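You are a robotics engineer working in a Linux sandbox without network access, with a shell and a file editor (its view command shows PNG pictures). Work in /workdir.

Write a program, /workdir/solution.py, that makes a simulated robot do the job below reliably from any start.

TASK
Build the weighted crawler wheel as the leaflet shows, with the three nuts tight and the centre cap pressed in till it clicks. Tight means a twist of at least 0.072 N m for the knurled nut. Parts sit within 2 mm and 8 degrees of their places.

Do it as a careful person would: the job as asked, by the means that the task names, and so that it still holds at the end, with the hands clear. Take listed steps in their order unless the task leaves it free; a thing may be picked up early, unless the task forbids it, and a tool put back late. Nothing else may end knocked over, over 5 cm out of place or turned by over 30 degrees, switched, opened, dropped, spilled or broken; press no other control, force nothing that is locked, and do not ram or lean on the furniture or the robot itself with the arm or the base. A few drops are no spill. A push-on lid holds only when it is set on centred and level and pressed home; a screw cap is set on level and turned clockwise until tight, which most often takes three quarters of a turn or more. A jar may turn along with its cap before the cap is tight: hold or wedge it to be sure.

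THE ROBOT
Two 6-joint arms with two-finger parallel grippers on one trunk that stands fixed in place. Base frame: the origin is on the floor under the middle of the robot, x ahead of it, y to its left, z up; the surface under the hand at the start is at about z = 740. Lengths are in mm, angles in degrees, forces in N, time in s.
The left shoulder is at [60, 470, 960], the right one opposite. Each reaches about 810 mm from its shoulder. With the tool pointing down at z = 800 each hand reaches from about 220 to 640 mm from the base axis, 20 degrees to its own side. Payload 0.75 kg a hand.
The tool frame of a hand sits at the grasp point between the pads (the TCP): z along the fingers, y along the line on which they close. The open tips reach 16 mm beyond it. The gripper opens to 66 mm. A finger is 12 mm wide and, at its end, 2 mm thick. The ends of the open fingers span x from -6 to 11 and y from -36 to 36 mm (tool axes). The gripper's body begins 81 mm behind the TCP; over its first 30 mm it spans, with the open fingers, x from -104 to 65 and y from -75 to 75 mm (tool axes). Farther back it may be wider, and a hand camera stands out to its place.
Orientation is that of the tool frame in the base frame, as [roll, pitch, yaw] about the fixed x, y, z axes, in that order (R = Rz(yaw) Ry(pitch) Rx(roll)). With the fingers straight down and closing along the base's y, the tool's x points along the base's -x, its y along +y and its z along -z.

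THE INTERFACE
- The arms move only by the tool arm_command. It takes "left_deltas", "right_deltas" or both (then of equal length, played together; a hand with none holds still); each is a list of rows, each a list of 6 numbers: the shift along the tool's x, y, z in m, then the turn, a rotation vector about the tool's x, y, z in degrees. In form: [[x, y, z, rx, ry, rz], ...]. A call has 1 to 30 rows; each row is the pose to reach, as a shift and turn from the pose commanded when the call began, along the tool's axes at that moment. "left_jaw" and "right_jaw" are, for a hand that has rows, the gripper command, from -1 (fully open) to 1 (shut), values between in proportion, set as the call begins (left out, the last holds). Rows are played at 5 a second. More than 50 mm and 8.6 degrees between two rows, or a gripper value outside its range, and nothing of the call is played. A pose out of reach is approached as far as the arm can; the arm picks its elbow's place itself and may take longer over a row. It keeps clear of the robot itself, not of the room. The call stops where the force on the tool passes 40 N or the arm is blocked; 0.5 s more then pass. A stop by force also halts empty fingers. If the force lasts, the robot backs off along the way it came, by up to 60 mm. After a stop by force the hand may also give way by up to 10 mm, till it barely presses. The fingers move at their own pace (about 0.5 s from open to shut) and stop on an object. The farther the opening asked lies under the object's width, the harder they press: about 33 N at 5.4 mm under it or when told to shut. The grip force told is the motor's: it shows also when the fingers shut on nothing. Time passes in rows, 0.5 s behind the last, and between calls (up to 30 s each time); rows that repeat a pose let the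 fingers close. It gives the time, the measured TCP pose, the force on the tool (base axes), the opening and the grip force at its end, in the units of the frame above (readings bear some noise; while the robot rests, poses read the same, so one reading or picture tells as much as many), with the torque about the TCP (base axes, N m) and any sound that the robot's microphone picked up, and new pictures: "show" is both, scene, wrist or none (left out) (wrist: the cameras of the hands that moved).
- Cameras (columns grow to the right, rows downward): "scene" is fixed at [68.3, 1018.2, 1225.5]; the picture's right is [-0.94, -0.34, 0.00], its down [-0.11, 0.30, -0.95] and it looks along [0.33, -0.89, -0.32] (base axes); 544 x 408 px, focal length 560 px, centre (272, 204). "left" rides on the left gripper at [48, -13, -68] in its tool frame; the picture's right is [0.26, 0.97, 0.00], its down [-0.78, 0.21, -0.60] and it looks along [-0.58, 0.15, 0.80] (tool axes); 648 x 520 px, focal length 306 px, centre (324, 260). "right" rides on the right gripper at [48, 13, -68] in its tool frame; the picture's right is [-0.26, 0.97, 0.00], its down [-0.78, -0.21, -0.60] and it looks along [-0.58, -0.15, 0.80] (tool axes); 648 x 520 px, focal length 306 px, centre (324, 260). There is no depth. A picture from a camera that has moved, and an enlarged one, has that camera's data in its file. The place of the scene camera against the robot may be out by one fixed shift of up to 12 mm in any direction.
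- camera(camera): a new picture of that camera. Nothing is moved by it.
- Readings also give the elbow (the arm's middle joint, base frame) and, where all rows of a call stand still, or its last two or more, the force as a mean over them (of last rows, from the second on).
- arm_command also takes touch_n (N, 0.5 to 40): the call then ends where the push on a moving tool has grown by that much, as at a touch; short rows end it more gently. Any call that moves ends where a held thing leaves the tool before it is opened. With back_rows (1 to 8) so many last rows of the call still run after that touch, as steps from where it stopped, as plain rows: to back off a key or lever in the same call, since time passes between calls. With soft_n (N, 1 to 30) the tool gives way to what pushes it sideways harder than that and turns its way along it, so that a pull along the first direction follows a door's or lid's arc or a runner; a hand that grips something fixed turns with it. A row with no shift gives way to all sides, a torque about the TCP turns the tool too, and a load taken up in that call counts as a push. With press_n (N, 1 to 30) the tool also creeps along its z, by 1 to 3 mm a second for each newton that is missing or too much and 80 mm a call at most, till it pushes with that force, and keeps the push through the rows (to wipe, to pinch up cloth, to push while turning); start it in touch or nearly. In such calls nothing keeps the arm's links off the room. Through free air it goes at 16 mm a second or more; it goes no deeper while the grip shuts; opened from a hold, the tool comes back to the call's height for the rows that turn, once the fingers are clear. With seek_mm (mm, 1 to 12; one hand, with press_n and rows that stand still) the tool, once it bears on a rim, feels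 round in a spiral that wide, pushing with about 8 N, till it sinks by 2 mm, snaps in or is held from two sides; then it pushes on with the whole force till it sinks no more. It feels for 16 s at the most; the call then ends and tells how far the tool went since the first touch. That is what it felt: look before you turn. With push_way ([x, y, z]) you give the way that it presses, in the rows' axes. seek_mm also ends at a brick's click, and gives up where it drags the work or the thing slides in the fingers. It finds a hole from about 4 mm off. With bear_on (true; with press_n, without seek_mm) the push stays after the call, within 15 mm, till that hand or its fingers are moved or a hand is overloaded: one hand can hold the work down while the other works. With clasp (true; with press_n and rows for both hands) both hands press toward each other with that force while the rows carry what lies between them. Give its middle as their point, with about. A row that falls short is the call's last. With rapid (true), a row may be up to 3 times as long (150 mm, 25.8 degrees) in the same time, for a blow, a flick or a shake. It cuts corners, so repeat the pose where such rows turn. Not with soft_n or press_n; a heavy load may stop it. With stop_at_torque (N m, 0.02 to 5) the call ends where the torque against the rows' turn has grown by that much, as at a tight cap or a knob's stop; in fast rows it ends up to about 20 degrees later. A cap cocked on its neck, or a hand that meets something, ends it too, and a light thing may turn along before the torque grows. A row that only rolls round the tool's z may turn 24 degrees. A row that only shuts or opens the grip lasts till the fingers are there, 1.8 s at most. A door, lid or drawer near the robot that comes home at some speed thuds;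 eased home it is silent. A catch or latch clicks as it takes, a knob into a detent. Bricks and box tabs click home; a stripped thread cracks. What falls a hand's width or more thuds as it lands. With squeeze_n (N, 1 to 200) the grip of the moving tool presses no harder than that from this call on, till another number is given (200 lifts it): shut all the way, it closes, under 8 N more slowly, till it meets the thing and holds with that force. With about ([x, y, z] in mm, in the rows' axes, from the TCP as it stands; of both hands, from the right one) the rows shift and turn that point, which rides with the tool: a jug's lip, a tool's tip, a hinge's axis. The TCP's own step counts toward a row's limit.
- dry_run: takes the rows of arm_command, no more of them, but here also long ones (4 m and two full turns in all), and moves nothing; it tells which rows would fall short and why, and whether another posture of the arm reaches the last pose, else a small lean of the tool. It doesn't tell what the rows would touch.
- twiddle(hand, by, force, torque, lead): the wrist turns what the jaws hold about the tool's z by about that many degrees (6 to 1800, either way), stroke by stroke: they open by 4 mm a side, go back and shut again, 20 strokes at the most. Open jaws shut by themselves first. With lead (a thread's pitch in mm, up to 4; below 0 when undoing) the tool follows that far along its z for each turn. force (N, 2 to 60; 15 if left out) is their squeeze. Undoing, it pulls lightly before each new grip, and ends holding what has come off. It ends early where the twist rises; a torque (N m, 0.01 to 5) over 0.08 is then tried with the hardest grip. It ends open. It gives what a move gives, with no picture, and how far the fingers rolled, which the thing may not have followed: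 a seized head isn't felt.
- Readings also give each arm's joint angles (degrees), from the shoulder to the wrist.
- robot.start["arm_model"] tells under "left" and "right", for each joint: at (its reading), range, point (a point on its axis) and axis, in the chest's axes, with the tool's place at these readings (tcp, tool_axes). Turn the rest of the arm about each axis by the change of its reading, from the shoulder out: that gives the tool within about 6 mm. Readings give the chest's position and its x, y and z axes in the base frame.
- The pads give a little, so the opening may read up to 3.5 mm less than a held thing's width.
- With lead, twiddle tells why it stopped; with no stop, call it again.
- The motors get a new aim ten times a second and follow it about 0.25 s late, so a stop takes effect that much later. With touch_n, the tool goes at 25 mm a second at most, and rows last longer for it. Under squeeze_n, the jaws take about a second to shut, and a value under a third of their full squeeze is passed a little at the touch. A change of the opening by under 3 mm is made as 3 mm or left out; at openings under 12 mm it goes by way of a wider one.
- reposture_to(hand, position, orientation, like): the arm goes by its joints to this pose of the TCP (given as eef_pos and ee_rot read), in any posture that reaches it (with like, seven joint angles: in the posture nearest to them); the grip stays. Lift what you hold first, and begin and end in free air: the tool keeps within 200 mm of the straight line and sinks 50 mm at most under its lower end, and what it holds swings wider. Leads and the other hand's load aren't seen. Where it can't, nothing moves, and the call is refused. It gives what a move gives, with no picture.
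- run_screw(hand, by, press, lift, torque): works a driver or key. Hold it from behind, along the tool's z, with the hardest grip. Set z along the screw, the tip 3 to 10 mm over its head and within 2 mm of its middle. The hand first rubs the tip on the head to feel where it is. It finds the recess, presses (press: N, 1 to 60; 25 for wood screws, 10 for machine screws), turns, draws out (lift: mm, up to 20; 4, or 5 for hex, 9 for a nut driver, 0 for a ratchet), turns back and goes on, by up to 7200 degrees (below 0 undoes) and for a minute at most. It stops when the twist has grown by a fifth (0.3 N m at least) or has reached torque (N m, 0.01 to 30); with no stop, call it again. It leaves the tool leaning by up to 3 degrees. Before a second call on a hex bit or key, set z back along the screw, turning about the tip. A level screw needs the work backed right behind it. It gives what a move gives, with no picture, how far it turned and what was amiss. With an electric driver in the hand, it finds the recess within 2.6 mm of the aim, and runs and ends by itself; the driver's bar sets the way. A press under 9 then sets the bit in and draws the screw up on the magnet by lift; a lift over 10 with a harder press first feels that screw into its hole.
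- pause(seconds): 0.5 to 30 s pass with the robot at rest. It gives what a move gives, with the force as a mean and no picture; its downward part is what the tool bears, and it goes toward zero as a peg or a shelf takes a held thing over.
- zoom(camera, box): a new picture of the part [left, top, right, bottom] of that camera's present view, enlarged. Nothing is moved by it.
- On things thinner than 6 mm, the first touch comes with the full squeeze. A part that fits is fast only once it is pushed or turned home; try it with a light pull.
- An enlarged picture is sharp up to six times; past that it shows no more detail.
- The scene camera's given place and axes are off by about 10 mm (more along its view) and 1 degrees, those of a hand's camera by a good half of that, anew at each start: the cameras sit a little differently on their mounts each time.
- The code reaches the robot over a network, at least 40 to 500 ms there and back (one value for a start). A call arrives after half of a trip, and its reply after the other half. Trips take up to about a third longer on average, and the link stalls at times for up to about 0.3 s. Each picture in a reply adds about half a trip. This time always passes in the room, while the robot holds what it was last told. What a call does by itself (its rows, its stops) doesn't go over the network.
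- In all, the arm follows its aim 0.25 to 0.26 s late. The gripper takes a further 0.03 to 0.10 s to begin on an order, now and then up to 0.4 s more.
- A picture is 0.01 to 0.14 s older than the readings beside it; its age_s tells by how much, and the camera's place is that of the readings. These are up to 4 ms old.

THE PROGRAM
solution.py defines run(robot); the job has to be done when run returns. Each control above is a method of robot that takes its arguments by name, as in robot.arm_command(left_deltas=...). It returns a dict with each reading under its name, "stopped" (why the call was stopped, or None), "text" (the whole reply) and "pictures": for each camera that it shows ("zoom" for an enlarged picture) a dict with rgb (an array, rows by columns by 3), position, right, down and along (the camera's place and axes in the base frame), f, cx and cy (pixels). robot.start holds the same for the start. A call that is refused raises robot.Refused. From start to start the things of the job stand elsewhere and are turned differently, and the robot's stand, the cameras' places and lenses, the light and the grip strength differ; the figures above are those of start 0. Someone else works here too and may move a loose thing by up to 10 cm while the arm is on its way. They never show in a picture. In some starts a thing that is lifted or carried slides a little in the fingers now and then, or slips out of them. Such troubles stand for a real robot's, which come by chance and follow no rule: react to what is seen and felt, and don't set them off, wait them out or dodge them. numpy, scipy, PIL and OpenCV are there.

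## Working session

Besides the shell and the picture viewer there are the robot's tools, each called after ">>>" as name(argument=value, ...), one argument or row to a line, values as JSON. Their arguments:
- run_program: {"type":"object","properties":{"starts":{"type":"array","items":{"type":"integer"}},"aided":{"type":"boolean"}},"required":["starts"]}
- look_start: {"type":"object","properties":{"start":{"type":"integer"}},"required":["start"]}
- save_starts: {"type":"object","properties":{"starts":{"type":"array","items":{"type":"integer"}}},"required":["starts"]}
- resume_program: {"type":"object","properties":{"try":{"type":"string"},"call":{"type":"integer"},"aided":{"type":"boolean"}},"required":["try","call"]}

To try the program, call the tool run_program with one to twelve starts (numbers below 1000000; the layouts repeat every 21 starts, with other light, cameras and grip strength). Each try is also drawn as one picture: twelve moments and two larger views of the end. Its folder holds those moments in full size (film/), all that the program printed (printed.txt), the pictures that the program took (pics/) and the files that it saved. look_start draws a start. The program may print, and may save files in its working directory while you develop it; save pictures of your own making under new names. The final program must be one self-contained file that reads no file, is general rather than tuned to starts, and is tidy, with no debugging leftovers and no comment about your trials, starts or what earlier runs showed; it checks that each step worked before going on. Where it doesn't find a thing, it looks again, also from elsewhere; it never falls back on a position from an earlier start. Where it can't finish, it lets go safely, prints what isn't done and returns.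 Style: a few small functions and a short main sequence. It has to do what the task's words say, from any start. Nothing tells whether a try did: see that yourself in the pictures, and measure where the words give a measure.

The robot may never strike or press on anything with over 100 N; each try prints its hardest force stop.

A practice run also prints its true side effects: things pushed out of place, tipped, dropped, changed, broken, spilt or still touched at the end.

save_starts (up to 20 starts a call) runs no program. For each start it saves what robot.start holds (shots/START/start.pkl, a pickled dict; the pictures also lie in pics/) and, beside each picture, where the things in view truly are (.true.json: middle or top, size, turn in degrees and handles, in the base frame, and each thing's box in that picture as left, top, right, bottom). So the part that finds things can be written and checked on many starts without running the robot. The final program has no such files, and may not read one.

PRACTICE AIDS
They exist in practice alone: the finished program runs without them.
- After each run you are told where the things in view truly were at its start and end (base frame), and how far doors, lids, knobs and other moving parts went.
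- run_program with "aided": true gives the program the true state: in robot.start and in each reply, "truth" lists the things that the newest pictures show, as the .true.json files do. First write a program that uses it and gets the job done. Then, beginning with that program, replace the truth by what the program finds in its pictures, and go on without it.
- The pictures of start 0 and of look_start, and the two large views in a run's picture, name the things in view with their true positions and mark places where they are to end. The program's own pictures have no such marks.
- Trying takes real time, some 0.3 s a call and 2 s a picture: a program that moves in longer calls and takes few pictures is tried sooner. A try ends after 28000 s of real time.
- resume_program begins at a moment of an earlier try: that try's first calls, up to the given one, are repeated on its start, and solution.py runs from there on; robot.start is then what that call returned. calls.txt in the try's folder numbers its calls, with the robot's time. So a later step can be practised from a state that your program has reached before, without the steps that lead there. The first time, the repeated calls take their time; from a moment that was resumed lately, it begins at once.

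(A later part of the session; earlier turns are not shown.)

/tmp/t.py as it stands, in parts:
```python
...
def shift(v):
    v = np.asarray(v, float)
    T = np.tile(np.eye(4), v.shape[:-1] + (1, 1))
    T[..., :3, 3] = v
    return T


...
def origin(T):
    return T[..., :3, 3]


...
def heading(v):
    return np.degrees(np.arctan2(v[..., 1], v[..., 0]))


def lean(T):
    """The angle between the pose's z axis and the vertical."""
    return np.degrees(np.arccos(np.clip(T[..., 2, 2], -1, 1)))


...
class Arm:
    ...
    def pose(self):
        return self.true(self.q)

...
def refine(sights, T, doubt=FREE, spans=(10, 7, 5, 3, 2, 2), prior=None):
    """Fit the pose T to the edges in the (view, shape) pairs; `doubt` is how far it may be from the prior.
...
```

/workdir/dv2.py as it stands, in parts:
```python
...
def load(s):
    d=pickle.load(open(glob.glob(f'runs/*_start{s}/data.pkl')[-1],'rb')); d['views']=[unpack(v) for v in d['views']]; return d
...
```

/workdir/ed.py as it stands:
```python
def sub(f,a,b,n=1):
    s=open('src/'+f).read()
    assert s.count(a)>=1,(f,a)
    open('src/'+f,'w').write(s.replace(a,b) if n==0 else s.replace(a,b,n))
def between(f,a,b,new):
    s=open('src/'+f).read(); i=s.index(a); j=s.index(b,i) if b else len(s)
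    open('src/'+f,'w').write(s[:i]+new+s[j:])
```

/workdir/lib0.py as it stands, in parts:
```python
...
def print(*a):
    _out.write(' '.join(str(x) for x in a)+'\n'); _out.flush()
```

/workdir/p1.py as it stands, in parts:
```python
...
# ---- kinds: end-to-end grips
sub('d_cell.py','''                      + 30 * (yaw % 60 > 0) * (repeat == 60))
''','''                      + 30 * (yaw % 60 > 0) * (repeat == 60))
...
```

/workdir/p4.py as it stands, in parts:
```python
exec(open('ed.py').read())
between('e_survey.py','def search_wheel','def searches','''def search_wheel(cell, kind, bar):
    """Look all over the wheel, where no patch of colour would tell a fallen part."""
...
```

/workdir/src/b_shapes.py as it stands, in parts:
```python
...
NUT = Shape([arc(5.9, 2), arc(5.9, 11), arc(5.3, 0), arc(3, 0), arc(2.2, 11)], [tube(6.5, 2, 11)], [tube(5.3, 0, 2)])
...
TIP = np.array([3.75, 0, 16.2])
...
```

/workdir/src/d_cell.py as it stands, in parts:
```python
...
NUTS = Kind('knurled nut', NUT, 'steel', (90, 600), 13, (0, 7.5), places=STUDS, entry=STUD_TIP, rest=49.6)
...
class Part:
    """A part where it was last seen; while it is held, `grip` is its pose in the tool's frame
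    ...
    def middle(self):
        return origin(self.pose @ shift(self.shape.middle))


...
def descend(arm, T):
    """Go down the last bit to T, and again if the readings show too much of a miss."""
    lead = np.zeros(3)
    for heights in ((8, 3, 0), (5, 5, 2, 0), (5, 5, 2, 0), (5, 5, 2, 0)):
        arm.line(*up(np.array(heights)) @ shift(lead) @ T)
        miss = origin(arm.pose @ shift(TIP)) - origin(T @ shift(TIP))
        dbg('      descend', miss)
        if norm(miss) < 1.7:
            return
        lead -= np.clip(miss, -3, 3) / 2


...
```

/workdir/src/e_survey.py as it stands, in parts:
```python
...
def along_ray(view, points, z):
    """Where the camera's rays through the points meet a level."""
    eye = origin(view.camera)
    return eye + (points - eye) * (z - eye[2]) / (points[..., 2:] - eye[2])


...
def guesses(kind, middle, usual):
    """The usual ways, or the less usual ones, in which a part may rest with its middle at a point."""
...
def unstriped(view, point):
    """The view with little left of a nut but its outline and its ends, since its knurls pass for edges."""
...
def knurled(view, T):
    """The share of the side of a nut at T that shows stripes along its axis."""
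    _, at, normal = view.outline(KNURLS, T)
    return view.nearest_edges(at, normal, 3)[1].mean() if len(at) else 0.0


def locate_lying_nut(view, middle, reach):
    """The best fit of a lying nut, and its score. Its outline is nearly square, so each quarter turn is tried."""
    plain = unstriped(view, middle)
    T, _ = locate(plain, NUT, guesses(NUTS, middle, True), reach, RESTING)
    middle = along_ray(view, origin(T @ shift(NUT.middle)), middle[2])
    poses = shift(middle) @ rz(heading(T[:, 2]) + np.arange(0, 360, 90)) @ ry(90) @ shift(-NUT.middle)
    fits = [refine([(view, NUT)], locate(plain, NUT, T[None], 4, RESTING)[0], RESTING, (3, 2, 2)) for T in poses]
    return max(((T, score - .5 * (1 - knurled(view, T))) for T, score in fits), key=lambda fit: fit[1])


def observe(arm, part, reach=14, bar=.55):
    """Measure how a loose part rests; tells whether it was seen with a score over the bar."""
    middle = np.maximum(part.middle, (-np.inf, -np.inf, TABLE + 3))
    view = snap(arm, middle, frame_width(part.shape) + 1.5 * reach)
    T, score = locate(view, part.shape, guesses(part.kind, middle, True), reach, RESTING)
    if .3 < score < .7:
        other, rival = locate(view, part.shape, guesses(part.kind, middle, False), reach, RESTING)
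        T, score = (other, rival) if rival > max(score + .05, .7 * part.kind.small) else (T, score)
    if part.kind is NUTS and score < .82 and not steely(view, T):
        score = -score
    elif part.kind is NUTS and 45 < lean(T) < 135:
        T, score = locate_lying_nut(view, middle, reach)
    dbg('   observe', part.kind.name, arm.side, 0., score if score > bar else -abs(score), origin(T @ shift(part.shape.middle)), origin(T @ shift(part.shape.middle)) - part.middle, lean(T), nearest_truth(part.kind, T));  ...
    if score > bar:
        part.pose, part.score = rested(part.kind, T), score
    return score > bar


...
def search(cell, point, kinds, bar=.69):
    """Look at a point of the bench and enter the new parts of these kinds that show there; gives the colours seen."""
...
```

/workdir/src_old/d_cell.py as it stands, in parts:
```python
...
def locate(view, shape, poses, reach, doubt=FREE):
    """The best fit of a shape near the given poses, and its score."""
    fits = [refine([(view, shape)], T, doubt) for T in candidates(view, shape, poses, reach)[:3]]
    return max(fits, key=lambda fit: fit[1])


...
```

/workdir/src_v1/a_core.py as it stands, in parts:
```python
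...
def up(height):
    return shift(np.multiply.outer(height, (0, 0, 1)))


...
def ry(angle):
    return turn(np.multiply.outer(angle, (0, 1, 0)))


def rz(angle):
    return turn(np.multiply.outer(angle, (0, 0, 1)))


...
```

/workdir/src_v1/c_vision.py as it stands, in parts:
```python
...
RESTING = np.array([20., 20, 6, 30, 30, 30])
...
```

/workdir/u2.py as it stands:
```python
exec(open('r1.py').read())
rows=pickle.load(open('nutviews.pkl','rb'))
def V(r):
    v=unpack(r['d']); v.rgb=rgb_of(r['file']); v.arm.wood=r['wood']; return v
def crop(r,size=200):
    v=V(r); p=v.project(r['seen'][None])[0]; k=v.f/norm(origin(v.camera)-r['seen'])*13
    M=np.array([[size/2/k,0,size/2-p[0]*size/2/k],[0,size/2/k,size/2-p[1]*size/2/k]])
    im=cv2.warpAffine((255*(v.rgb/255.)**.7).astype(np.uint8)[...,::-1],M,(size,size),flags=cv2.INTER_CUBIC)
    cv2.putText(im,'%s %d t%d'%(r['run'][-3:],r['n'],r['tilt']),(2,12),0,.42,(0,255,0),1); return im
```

View /workdir/v/a.png

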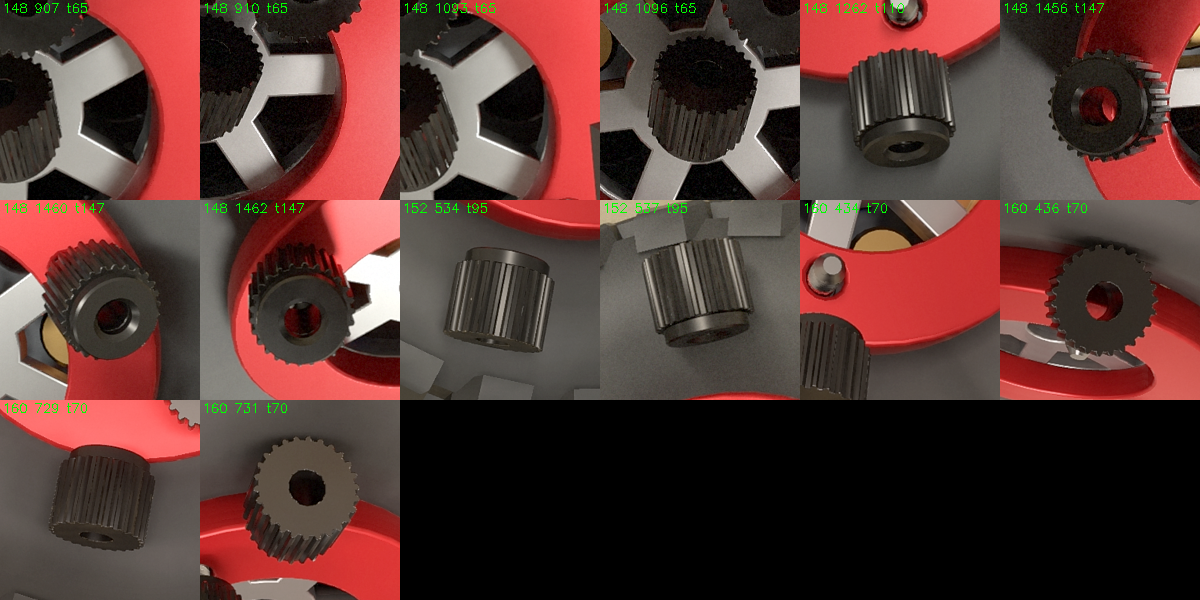

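```bash
cd /workdir; cp -r src src_v2a; cat > e10.py <<'EOF'
exec(open('ed.py').read())
between('e_survey.py','def locate_lying_nut','def observe','''def locate_lying_nut(view, middle, reach):
    """The best fit of a nut on its side, and its score. Its outline is nearly square, so each quarter turn is tried."""
    plain = unstriped(view, middle)
    T, _ = locate(plain, NUT, guesses(NUTS, middle, True), reach, RESTING)
    spot = along_ray(view, origin(T @ shift(NUT.middle)), middle[2])
    poses = shift(spot) @ rz(heading(T[:, 2]) + np.arange(0, 360, 90)) @ ry(90) @ shift(-NUT.middle)
    fits = [refine([(view, NUT)], locate(plain, NUT, T[None], 4, RESTING)[0], RESTING, (3, 2, 2)) for T in poses]
    leaning, score = locate(view, NUT, guesses(NUTS, middle, False), reach, RESTING)
    fits.append((leaning, score - .1))
    return max(((T, score - .5 * (1 - knurled(view, T))) for T, score in fits), key=lambda fit: fit[1])


def right_way_up(view, T, score, z):
    """The fit of a standing nut, or that of one upside down, which passes for it all too easily."""
    spot = along_ray(view, origin(T @ shift(NUT.middle)), z)
    flipped, rival = locate(view, NUT, (shift(spot) @ ry(180) @ shift(-NUT.middle))[None], 4, RESTING)
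    return (flipped, rival) if rival > max(.66, score - .15) else (T, score)


''')
sub('e_survey.py','''        T, score = locate_lying_nut(view, middle, reach)
''','''        T, score = locate_lying_nut(view, middle, reach)
    elif part.kind is NUTS and lean(T) <= 45:
        T, score = right_way_up(view, T, score, middle[2])
''')
sub('d_cell.py','''    """Go down the last bit to T, and again if the readings show too much of a miss."""
    lead = np.zeros(3)
''','''    """Go down the last bit to T, and again if the readings show too much of a miss, unless the hand is held up."""
    lead = miss = np.zeros(3)
''')
sub('d_cell.py','''        miss = origin(arm.pose @ shift(TIP)) - origin(T @ shift(TIP))
''','''        last, miss = miss, origin(arm.pose @ shift(TIP)) - origin(T @ shift(TIP))
''')
sub('d_cell.py','''        if norm(miss) < 1.7:
            return
        lead -= np.clip(miss, -3, 3) / 2
''','''        if norm(miss) < 1.7 or miss[2] > 4 and abs(miss[2] - last[2]) < 1:
            return
        lead = lead - np.clip(miss, -3, 3) / 2
''')
EOF
cat ed.py; python e10.py; grep -n "def locate_lying_nut" -A42 src/e_survey.py | cut -c1-140 | head -60
cat > u8.py <<'EOF'
import sys
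src=sys.argv[1]
exec(open('u2.py').read())
exec(open(src+'/e_survey.py').read())
res=[]
def dbg(*a): res.append(a)
out={}
for r in rows:
    far=norm(origin(r['d']['camera'])-r['guess'])>250
    if r['tilt']<25 and far and r['n']%3: continue
    v=V(r); p=Part(NUTS,shift(r['guess']-NUT.middle)); snap=lambda *a: v
    ok=observe(v.arm,p,14,.55); out[r['run'],r['n']]=(far,r['tilt'],r['truth'][2],ok,res[-1][4],res[-1][7],heading(p.pose[:,2]),p.middle[2]-r['truth'][2])
pickle.dump(out,open('u8_%s.pkl'%src,'wb'))
EOF
(python u8.py src_v2a &) ; python u8.py src; sleep 3; ls u8_*
```

```text
def sub(f,a,b,n=1):
    s=open('src/'+f).read()
    assert s.count(a)>=1,(f,a)
    open('src/'+f,'w').write(s.replace(a,b) if n==0 else s.replace(a,b,n))
def between(f,a,b,new):
    s=open('src/'+f).read(); i=s.index(a); j=s.index(b,i) if b else len(s)
    open('src/'+f,'w').write(s[:i]+new+s[j:])
155:def locate_lying_nut(view, middle, reach):
156-    """The best fit of a nut on its side, and its score. Its outline is nearly square, so each quarter turn is tried."""
157-    plain = unstriped(view, middle)
158-    T, _ = locate(plain, NUT, guesses(NUTS, middle, True), reach, RESTING)
159-    spot = along_ray(view, origin(T @ shift(NUT.middle)), middle[2])
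160-    poses = shift(spot) @ rz(heading(T[:, 2]) + np.arange(0, 360, 90)) @ ry(90) @ shift(-NUT.middle)
161-    fits = [refine([(view, NUT)], locate(plain, NUT, T[None], 4, RESTING)[0], RESTING, (3, 2, 2)) for T in poses]
162-    leaning, score = locate(view, NUT, guesses(NUTS, middle, False), reach, RESTING)
163-    fits.append((leaning, score - .1))
164-    return max(((T, score - .5 * (1 - knurled(view, T))) for T, score in fits), key=lambda fit: fit[1])
165-
166-
167-def right_way_up(view, T, score, z):
168-    """The fit of a standing nut, or that of one upside down, which passes for it all too easily."""
169-    spot = along_ray(view, origin(T @ shift(NUT.middle)), z)
170-    flipped, rival = locate(view, NUT, (shift(spot) @ ry(180) @ shift(-NUT.middle))[None], 4, RESTING)
171-    return (flipped, rival) if rival > max(.66, score - .15) else (T, score)
172-
173-
174-def observe(arm, part, reach=14, bar=.55):
175-    """Measure how a loose part rests; tells whether it was seen with a score over the bar."""
176-    middle = np.maximum(part.middle, (-np.inf, -np.inf, TABLE + 3))
177-    view = snap(arm, middle, frame_width(part.shape) + 1.5 * reach)
178-    T, score = locate(view, part.shape, guesses(part.kind, middle, True), reach, RESTING)
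179-    if .3 < score < .7:
180-        other, rival = locate(view, part.shape, guesses(part.kind, middle, False), reach, RESTING)
181-        T, score = (other, rival) if rival > max(score + .05, .7 * part.kind.small) else (T, score)
182-    if part.kind is NUTS and score < .82 and not steely(view, T):
183-        score = -score
184-    elif part.kind is NUTS and 45 < lean(T) < 135:
185-        T, score = locate_lying_nut(view, middle, reach)
186-    elif part.kind is NUTS and lean(T) <= 45:
187-        T, score = right_way_up(view, T, score, middle[2])
188-    dbg('   observe', part.kind.name, arm.side, 0., score if score > bar else -abs(score), origin(T @ shift(part.shape.middle)), origin(
189-    if score > bar:
190-        part.pose, part.score = rested(part.kind, T), score
191-    return score > bar
192-
193-
194-def nearest_arm(cell, point):
195-    return min(cell.arms, key=lambda arm: norm(point - SHOULDER[arm.side]))
196-
197-
u8_src.pkl
u8_src_v2a.pkl
```

```bash
cd /workdir; cat > u9.py <<'EOF'
import pickle
a,b=[pickle.load(open('u8_%s.pkl'%s,'rb')) for s in('src_v2a','src')]
def F(x): return '%d %5.2f lean %3.0f hd %4.0f dz %5.1f'%x[3:]
n=0
for k in a:
    x,y=a[k],b[k]
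    if abs(x[5]-y[5])>6 or x[3]!=y[3] or 45<y[5]<135 and abs((x[6]-y[6]+180)%360-180)>12:
        if x[0] and k[0][:3]=='038': n+=1; continue
        print(k[0][:3],k[0][-3:],k[1],'far' if x[0] else 'near','tilt',x[1],'z',x[2],'|',F(x),'|',F(y))
print(n,len(a))
import collections
for name,d in(('old',a),('new',b)):
    c=collections.Counter()
    for k,x in d.items():
        cls='up' if x[1]<25 else 'inv' if x[1]>140 else 'table' if x[2]<770 else 'wheel'
        c[cls,'far' if x[0] else 'near','miss' if not x[3] else 'ok' if abs(x[5]-x[1])<22 else 'wrong']+=1
    print(name,sorted(c.items()))
EOF
python u9.py
```

```text
038 148 402 near tilt 175 z 788.0 | 1  0.74 lean   5 hd    0 dz  -1.4 | 1  0.96 lean 175 hd   11 dz  -0.4
038 148 907 near tilt 65 z 785.0 | 0 -0.30 lean  89 hd    0 dz  -1.6 | 1  0.60 lean  62 hd -154 dz   1.9
038 148 1093 near tilt 65 z 785.0 | 0 -0.16 lean  97 hd    0 dz   0.3 | 1  0.60 lean  62 hd -154 dz   1.8
038 148 1190 near tilt 171 z 746.0 | 1  0.81 lean   4 hd    0 dz  -1.4 | 1  0.80 lean 178 hd   35 dz   0.4
038 148 1262 near tilt 110 z 788.0 | 1  0.55 lean  94 hd  -56 dz  -4.2 | 1  0.62 lean 112 hd  126 dz  -9.8
038 148 1276 near tilt 165 z 747.0 | 1  0.79 lean   9 hd    0 dz  -3.1 | 1  0.82 lean 179 hd  -94 dz  -0.7
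038 148 1619 near tilt 180 z 791.0 | 1  0.86 lean   4 hd    0 dz  -0.8 | 1  0.87 lean 179 hd  121 dz   0.0
038 148 1782 near tilt 180 z 791.0 | 1  0.81 lean   0 hd    0 dz  -0.4 | 1  0.86 lean 179 hd  102 dz   0.1
038 148 1965 near tilt 180 z 791.0 | 1  0.78 lean   2 hd    0 dz  -1.3 | 1  0.84 lean 180 hd   82 dz  -0.2
038 148 2128 near tilt 180 z 791.0 | 1  0.74 lean   7 hd    0 dz  -1.7 | 1  0.88 lean 179 hd   -7 dz  -0.2
038 152 559 near tilt 180 z 745.0 | 1  0.77 lean  17 hd    0 dz  -3.1 | 1  0.67 lean 174 hd -119 dz   0.9
038 152 561 near tilt 180 z 745.0 | 1  0.70 lean  10 hd    0 dz -10.3 | 1  0.84 lean 178 hd  -21 dz  -0.8
038 152 576 near tilt 180 z 745.0 | 1  0.74 lean   3 hd    0 dz  -2.2 | 1  0.78 lean 179 hd   10 dz   0.1
038 152 733 near tilt 180 z 791.0 | 1  0.82 lean   6 hd    0 dz  -0.9 | 1  0.70 lean 175 hd  147 dz  -0.1
038 160 434 near tilt 70 z 788.0 | 0 -0.48 lean  82 hd    0 dz  -1.6 | 1  0.74 lean  68 hd   61 dz  -0.3
038 160 436 near tilt 70 z 788.0 | 0 -0.34 lean  84 hd    0 dz  -1.6 | 0 -0.37 lean  69 hd    0 dz  -1.6
038 160 651 near tilt 175 z 788.0 | 1  0.86 lean   8 hd    0 dz  -0.2 | 1  0.93 lean 176 hd  -50 dz   0.6
038 160 681 near tilt 0 z 795.0 | 0 -0.25 lean  87 hd    0 dz  -3.1 | 1  0.75 lean  70 hd    3 dz  -6.5
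038 160 683 near tilt 0 z 795.0 | 0 -0.23 lean  88 hd    0 dz  -3.1 | 1  0.75 lean  70 hd    2 dz  -6.4
038 160 729 near tilt 70 z 788.0 | 0 -0.51 lean  89 hd    0 dz   4.2 | 1  0.75 lean  70 hd    2 dz   0.5
038 160 766 near tilt 179 z 746.0 | 1  0.85 lean   4 hd    0 dz  -3.7 | 1  0.86 lean 179 hd   77 dz  -2.2
64 415
old [(('inv', 'far', 'miss'), 21), (('inv', 'far', 'ok'), 8), (('inv', 'far', 'wrong'), 42), (('inv', 'near', 'ok'), 5), (('inv', 'near', 'wrong'), 17), (('table', 'far', 'ok'), 17), (('table', 'far', 'wrong'), 1), (('table', 'near', 'miss'), 1), (('table', 'near', 'ok'), 54), (('up', 'far', 'miss'), 7), (('up', 'far', 'ok'), 51), (('up', 'far', 'wrong'), 1), (('up', 'near', 'miss'), 2), (('up', 'near', 'ok'), 102), (('up', 'near', 'wrong'), 1), (('wheel', 'far', 'miss'), 43), (('wheel', 'far', 'ok'), 27), (('wheel', 'far', 'wrong'), 4), (('wheel', 'near', 'miss'), 6), (('wheel', 'near', 'ok'), 5)]
new [(('inv', 'far', 'miss'), 20), (('inv', 'far', 'ok'), 47), (('inv', 'far', 'wrong'), 4), (('inv', 'near', 'ok'), 18), (('inv', 'near', 'wrong'), 4), (('table', 'far', 'ok'), 17), (('table', 'far', 'wrong'), 1), (('table', 'near', 'miss'), 1), (('table', 'near', 'ok'), 54), (('up', 'far', 'miss'), 6), (('up', 'far', 'ok'), 51), (('up', 'far', 'wrong'), 2), (('up', 'near', 'ok'), 102), (('up', 'near', 'wrong'), 3), (('wheel', 'far', 'miss'), 26), (('wheel', 'far', 'ok'), 44), (('wheel', 'far', 'wrong'), 4), (('wheel', 'near', 'miss'), 2), (('wheel', 'near', 'ok'), 9)]
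```

```bash
cd /workdir; cat > u10.py <<'EOF'
import re,glob,numpy as np
res=[]
for f in glob.glob('runs/03[058]_*/dbg.txt'):
    last=None
    for l in open(f):
        m=re.search(r' peck \[(.*?)\]',l)
        if m: last=np.array(m[1].split(),float)
        m=re.search(r'sits knurled nut .*tilt (\d+)',l)
        if m and last is not None: res.append((int(m[1])>90,last[2],f[5:17])); last=None
for iv in (0,1): print(iv,np.sort([r[1] for r in res if r[0]==iv]).round(1))
EOF
python u10.py
```

```text
0 [48.5 48.6 48.8 48.9 49.3 49.3 49.4 49.4 49.6 49.6 49.6 49.6 49.6 49.7
 49.7 49.8 49.9 50.  50.  50.  50.  50.  50.  50.1 50.2 50.2 50.2 50.2
 50.2 50.3 50.3 50.4 50.4 50.4 50.4 50.5 50.5 50.5 50.7 50.7 50.8 50.8
 50.9 50.9 50.9 50.9 50.9 51.  51.2 51.2 51.3 51.4 51.5 51.6 51.6 51.6
 51.6 51.9 52.  52.1 52.2 52.2 52.2 52.4 52.4 52.6 52.6 52.6 53.  53.1
 53.2 53.3 53.8 54.4 54.6 54.6]
1 [44.5 47.  47.2 47.2 47.3 47.4 48.2 48.3 48.8 49.  49.4 50.4 51.1 53.1
 53.2]
```

```bash
cd /workdir; python fin.py solution.py; cp solution.py final_v2.py; grep -n 'dbg\|show(\|truth\|traceback' solution.py; grep -n '#' solution.py | grep -v '# -----' | cut -c1-170; wc -l solution.py
```

```text
unused top: ['run']
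unused in Trouble [] set()
unused in Arm [] set()
unused in Shape [] set()
unused in View [] set()
unused in Kind [] set()
unused in Part [] set()
unused in Cell [] set()
UNDEFINED line {'speed'}
1735 lines; longest 120 [] functions 171
21:SITE = np.array([335, 0, TABLE])  # where the wheel is built
23:BACK, LEAFLET_SLOPE = 620, 1.15  # paper beyond x = BACK is the leaflet on its easel
30:FAULTS = Trouble, ValueError, IndexError, cv2.error  # a picture that shows nothing of use ends in one of the last three
108:STIFFNESS = np.array([250, 265, 250, 140, 150, 20])  # N m a radian
1281:        if part.kind is BARRELS:  # a stud that points away from the robot would leave no good hold for its nut
1333:GAP = 4.5  # how much wider than a part the fingers open among the studs
1501:TWIST, LEAST_TWIST = .12, .09  # N m: well over the 0.072 asked for, as the arm feels a twist only roughly
1655:    except Trouble:  # a part that has left the fingers over its place may still have slid in
1735 solution.py
```

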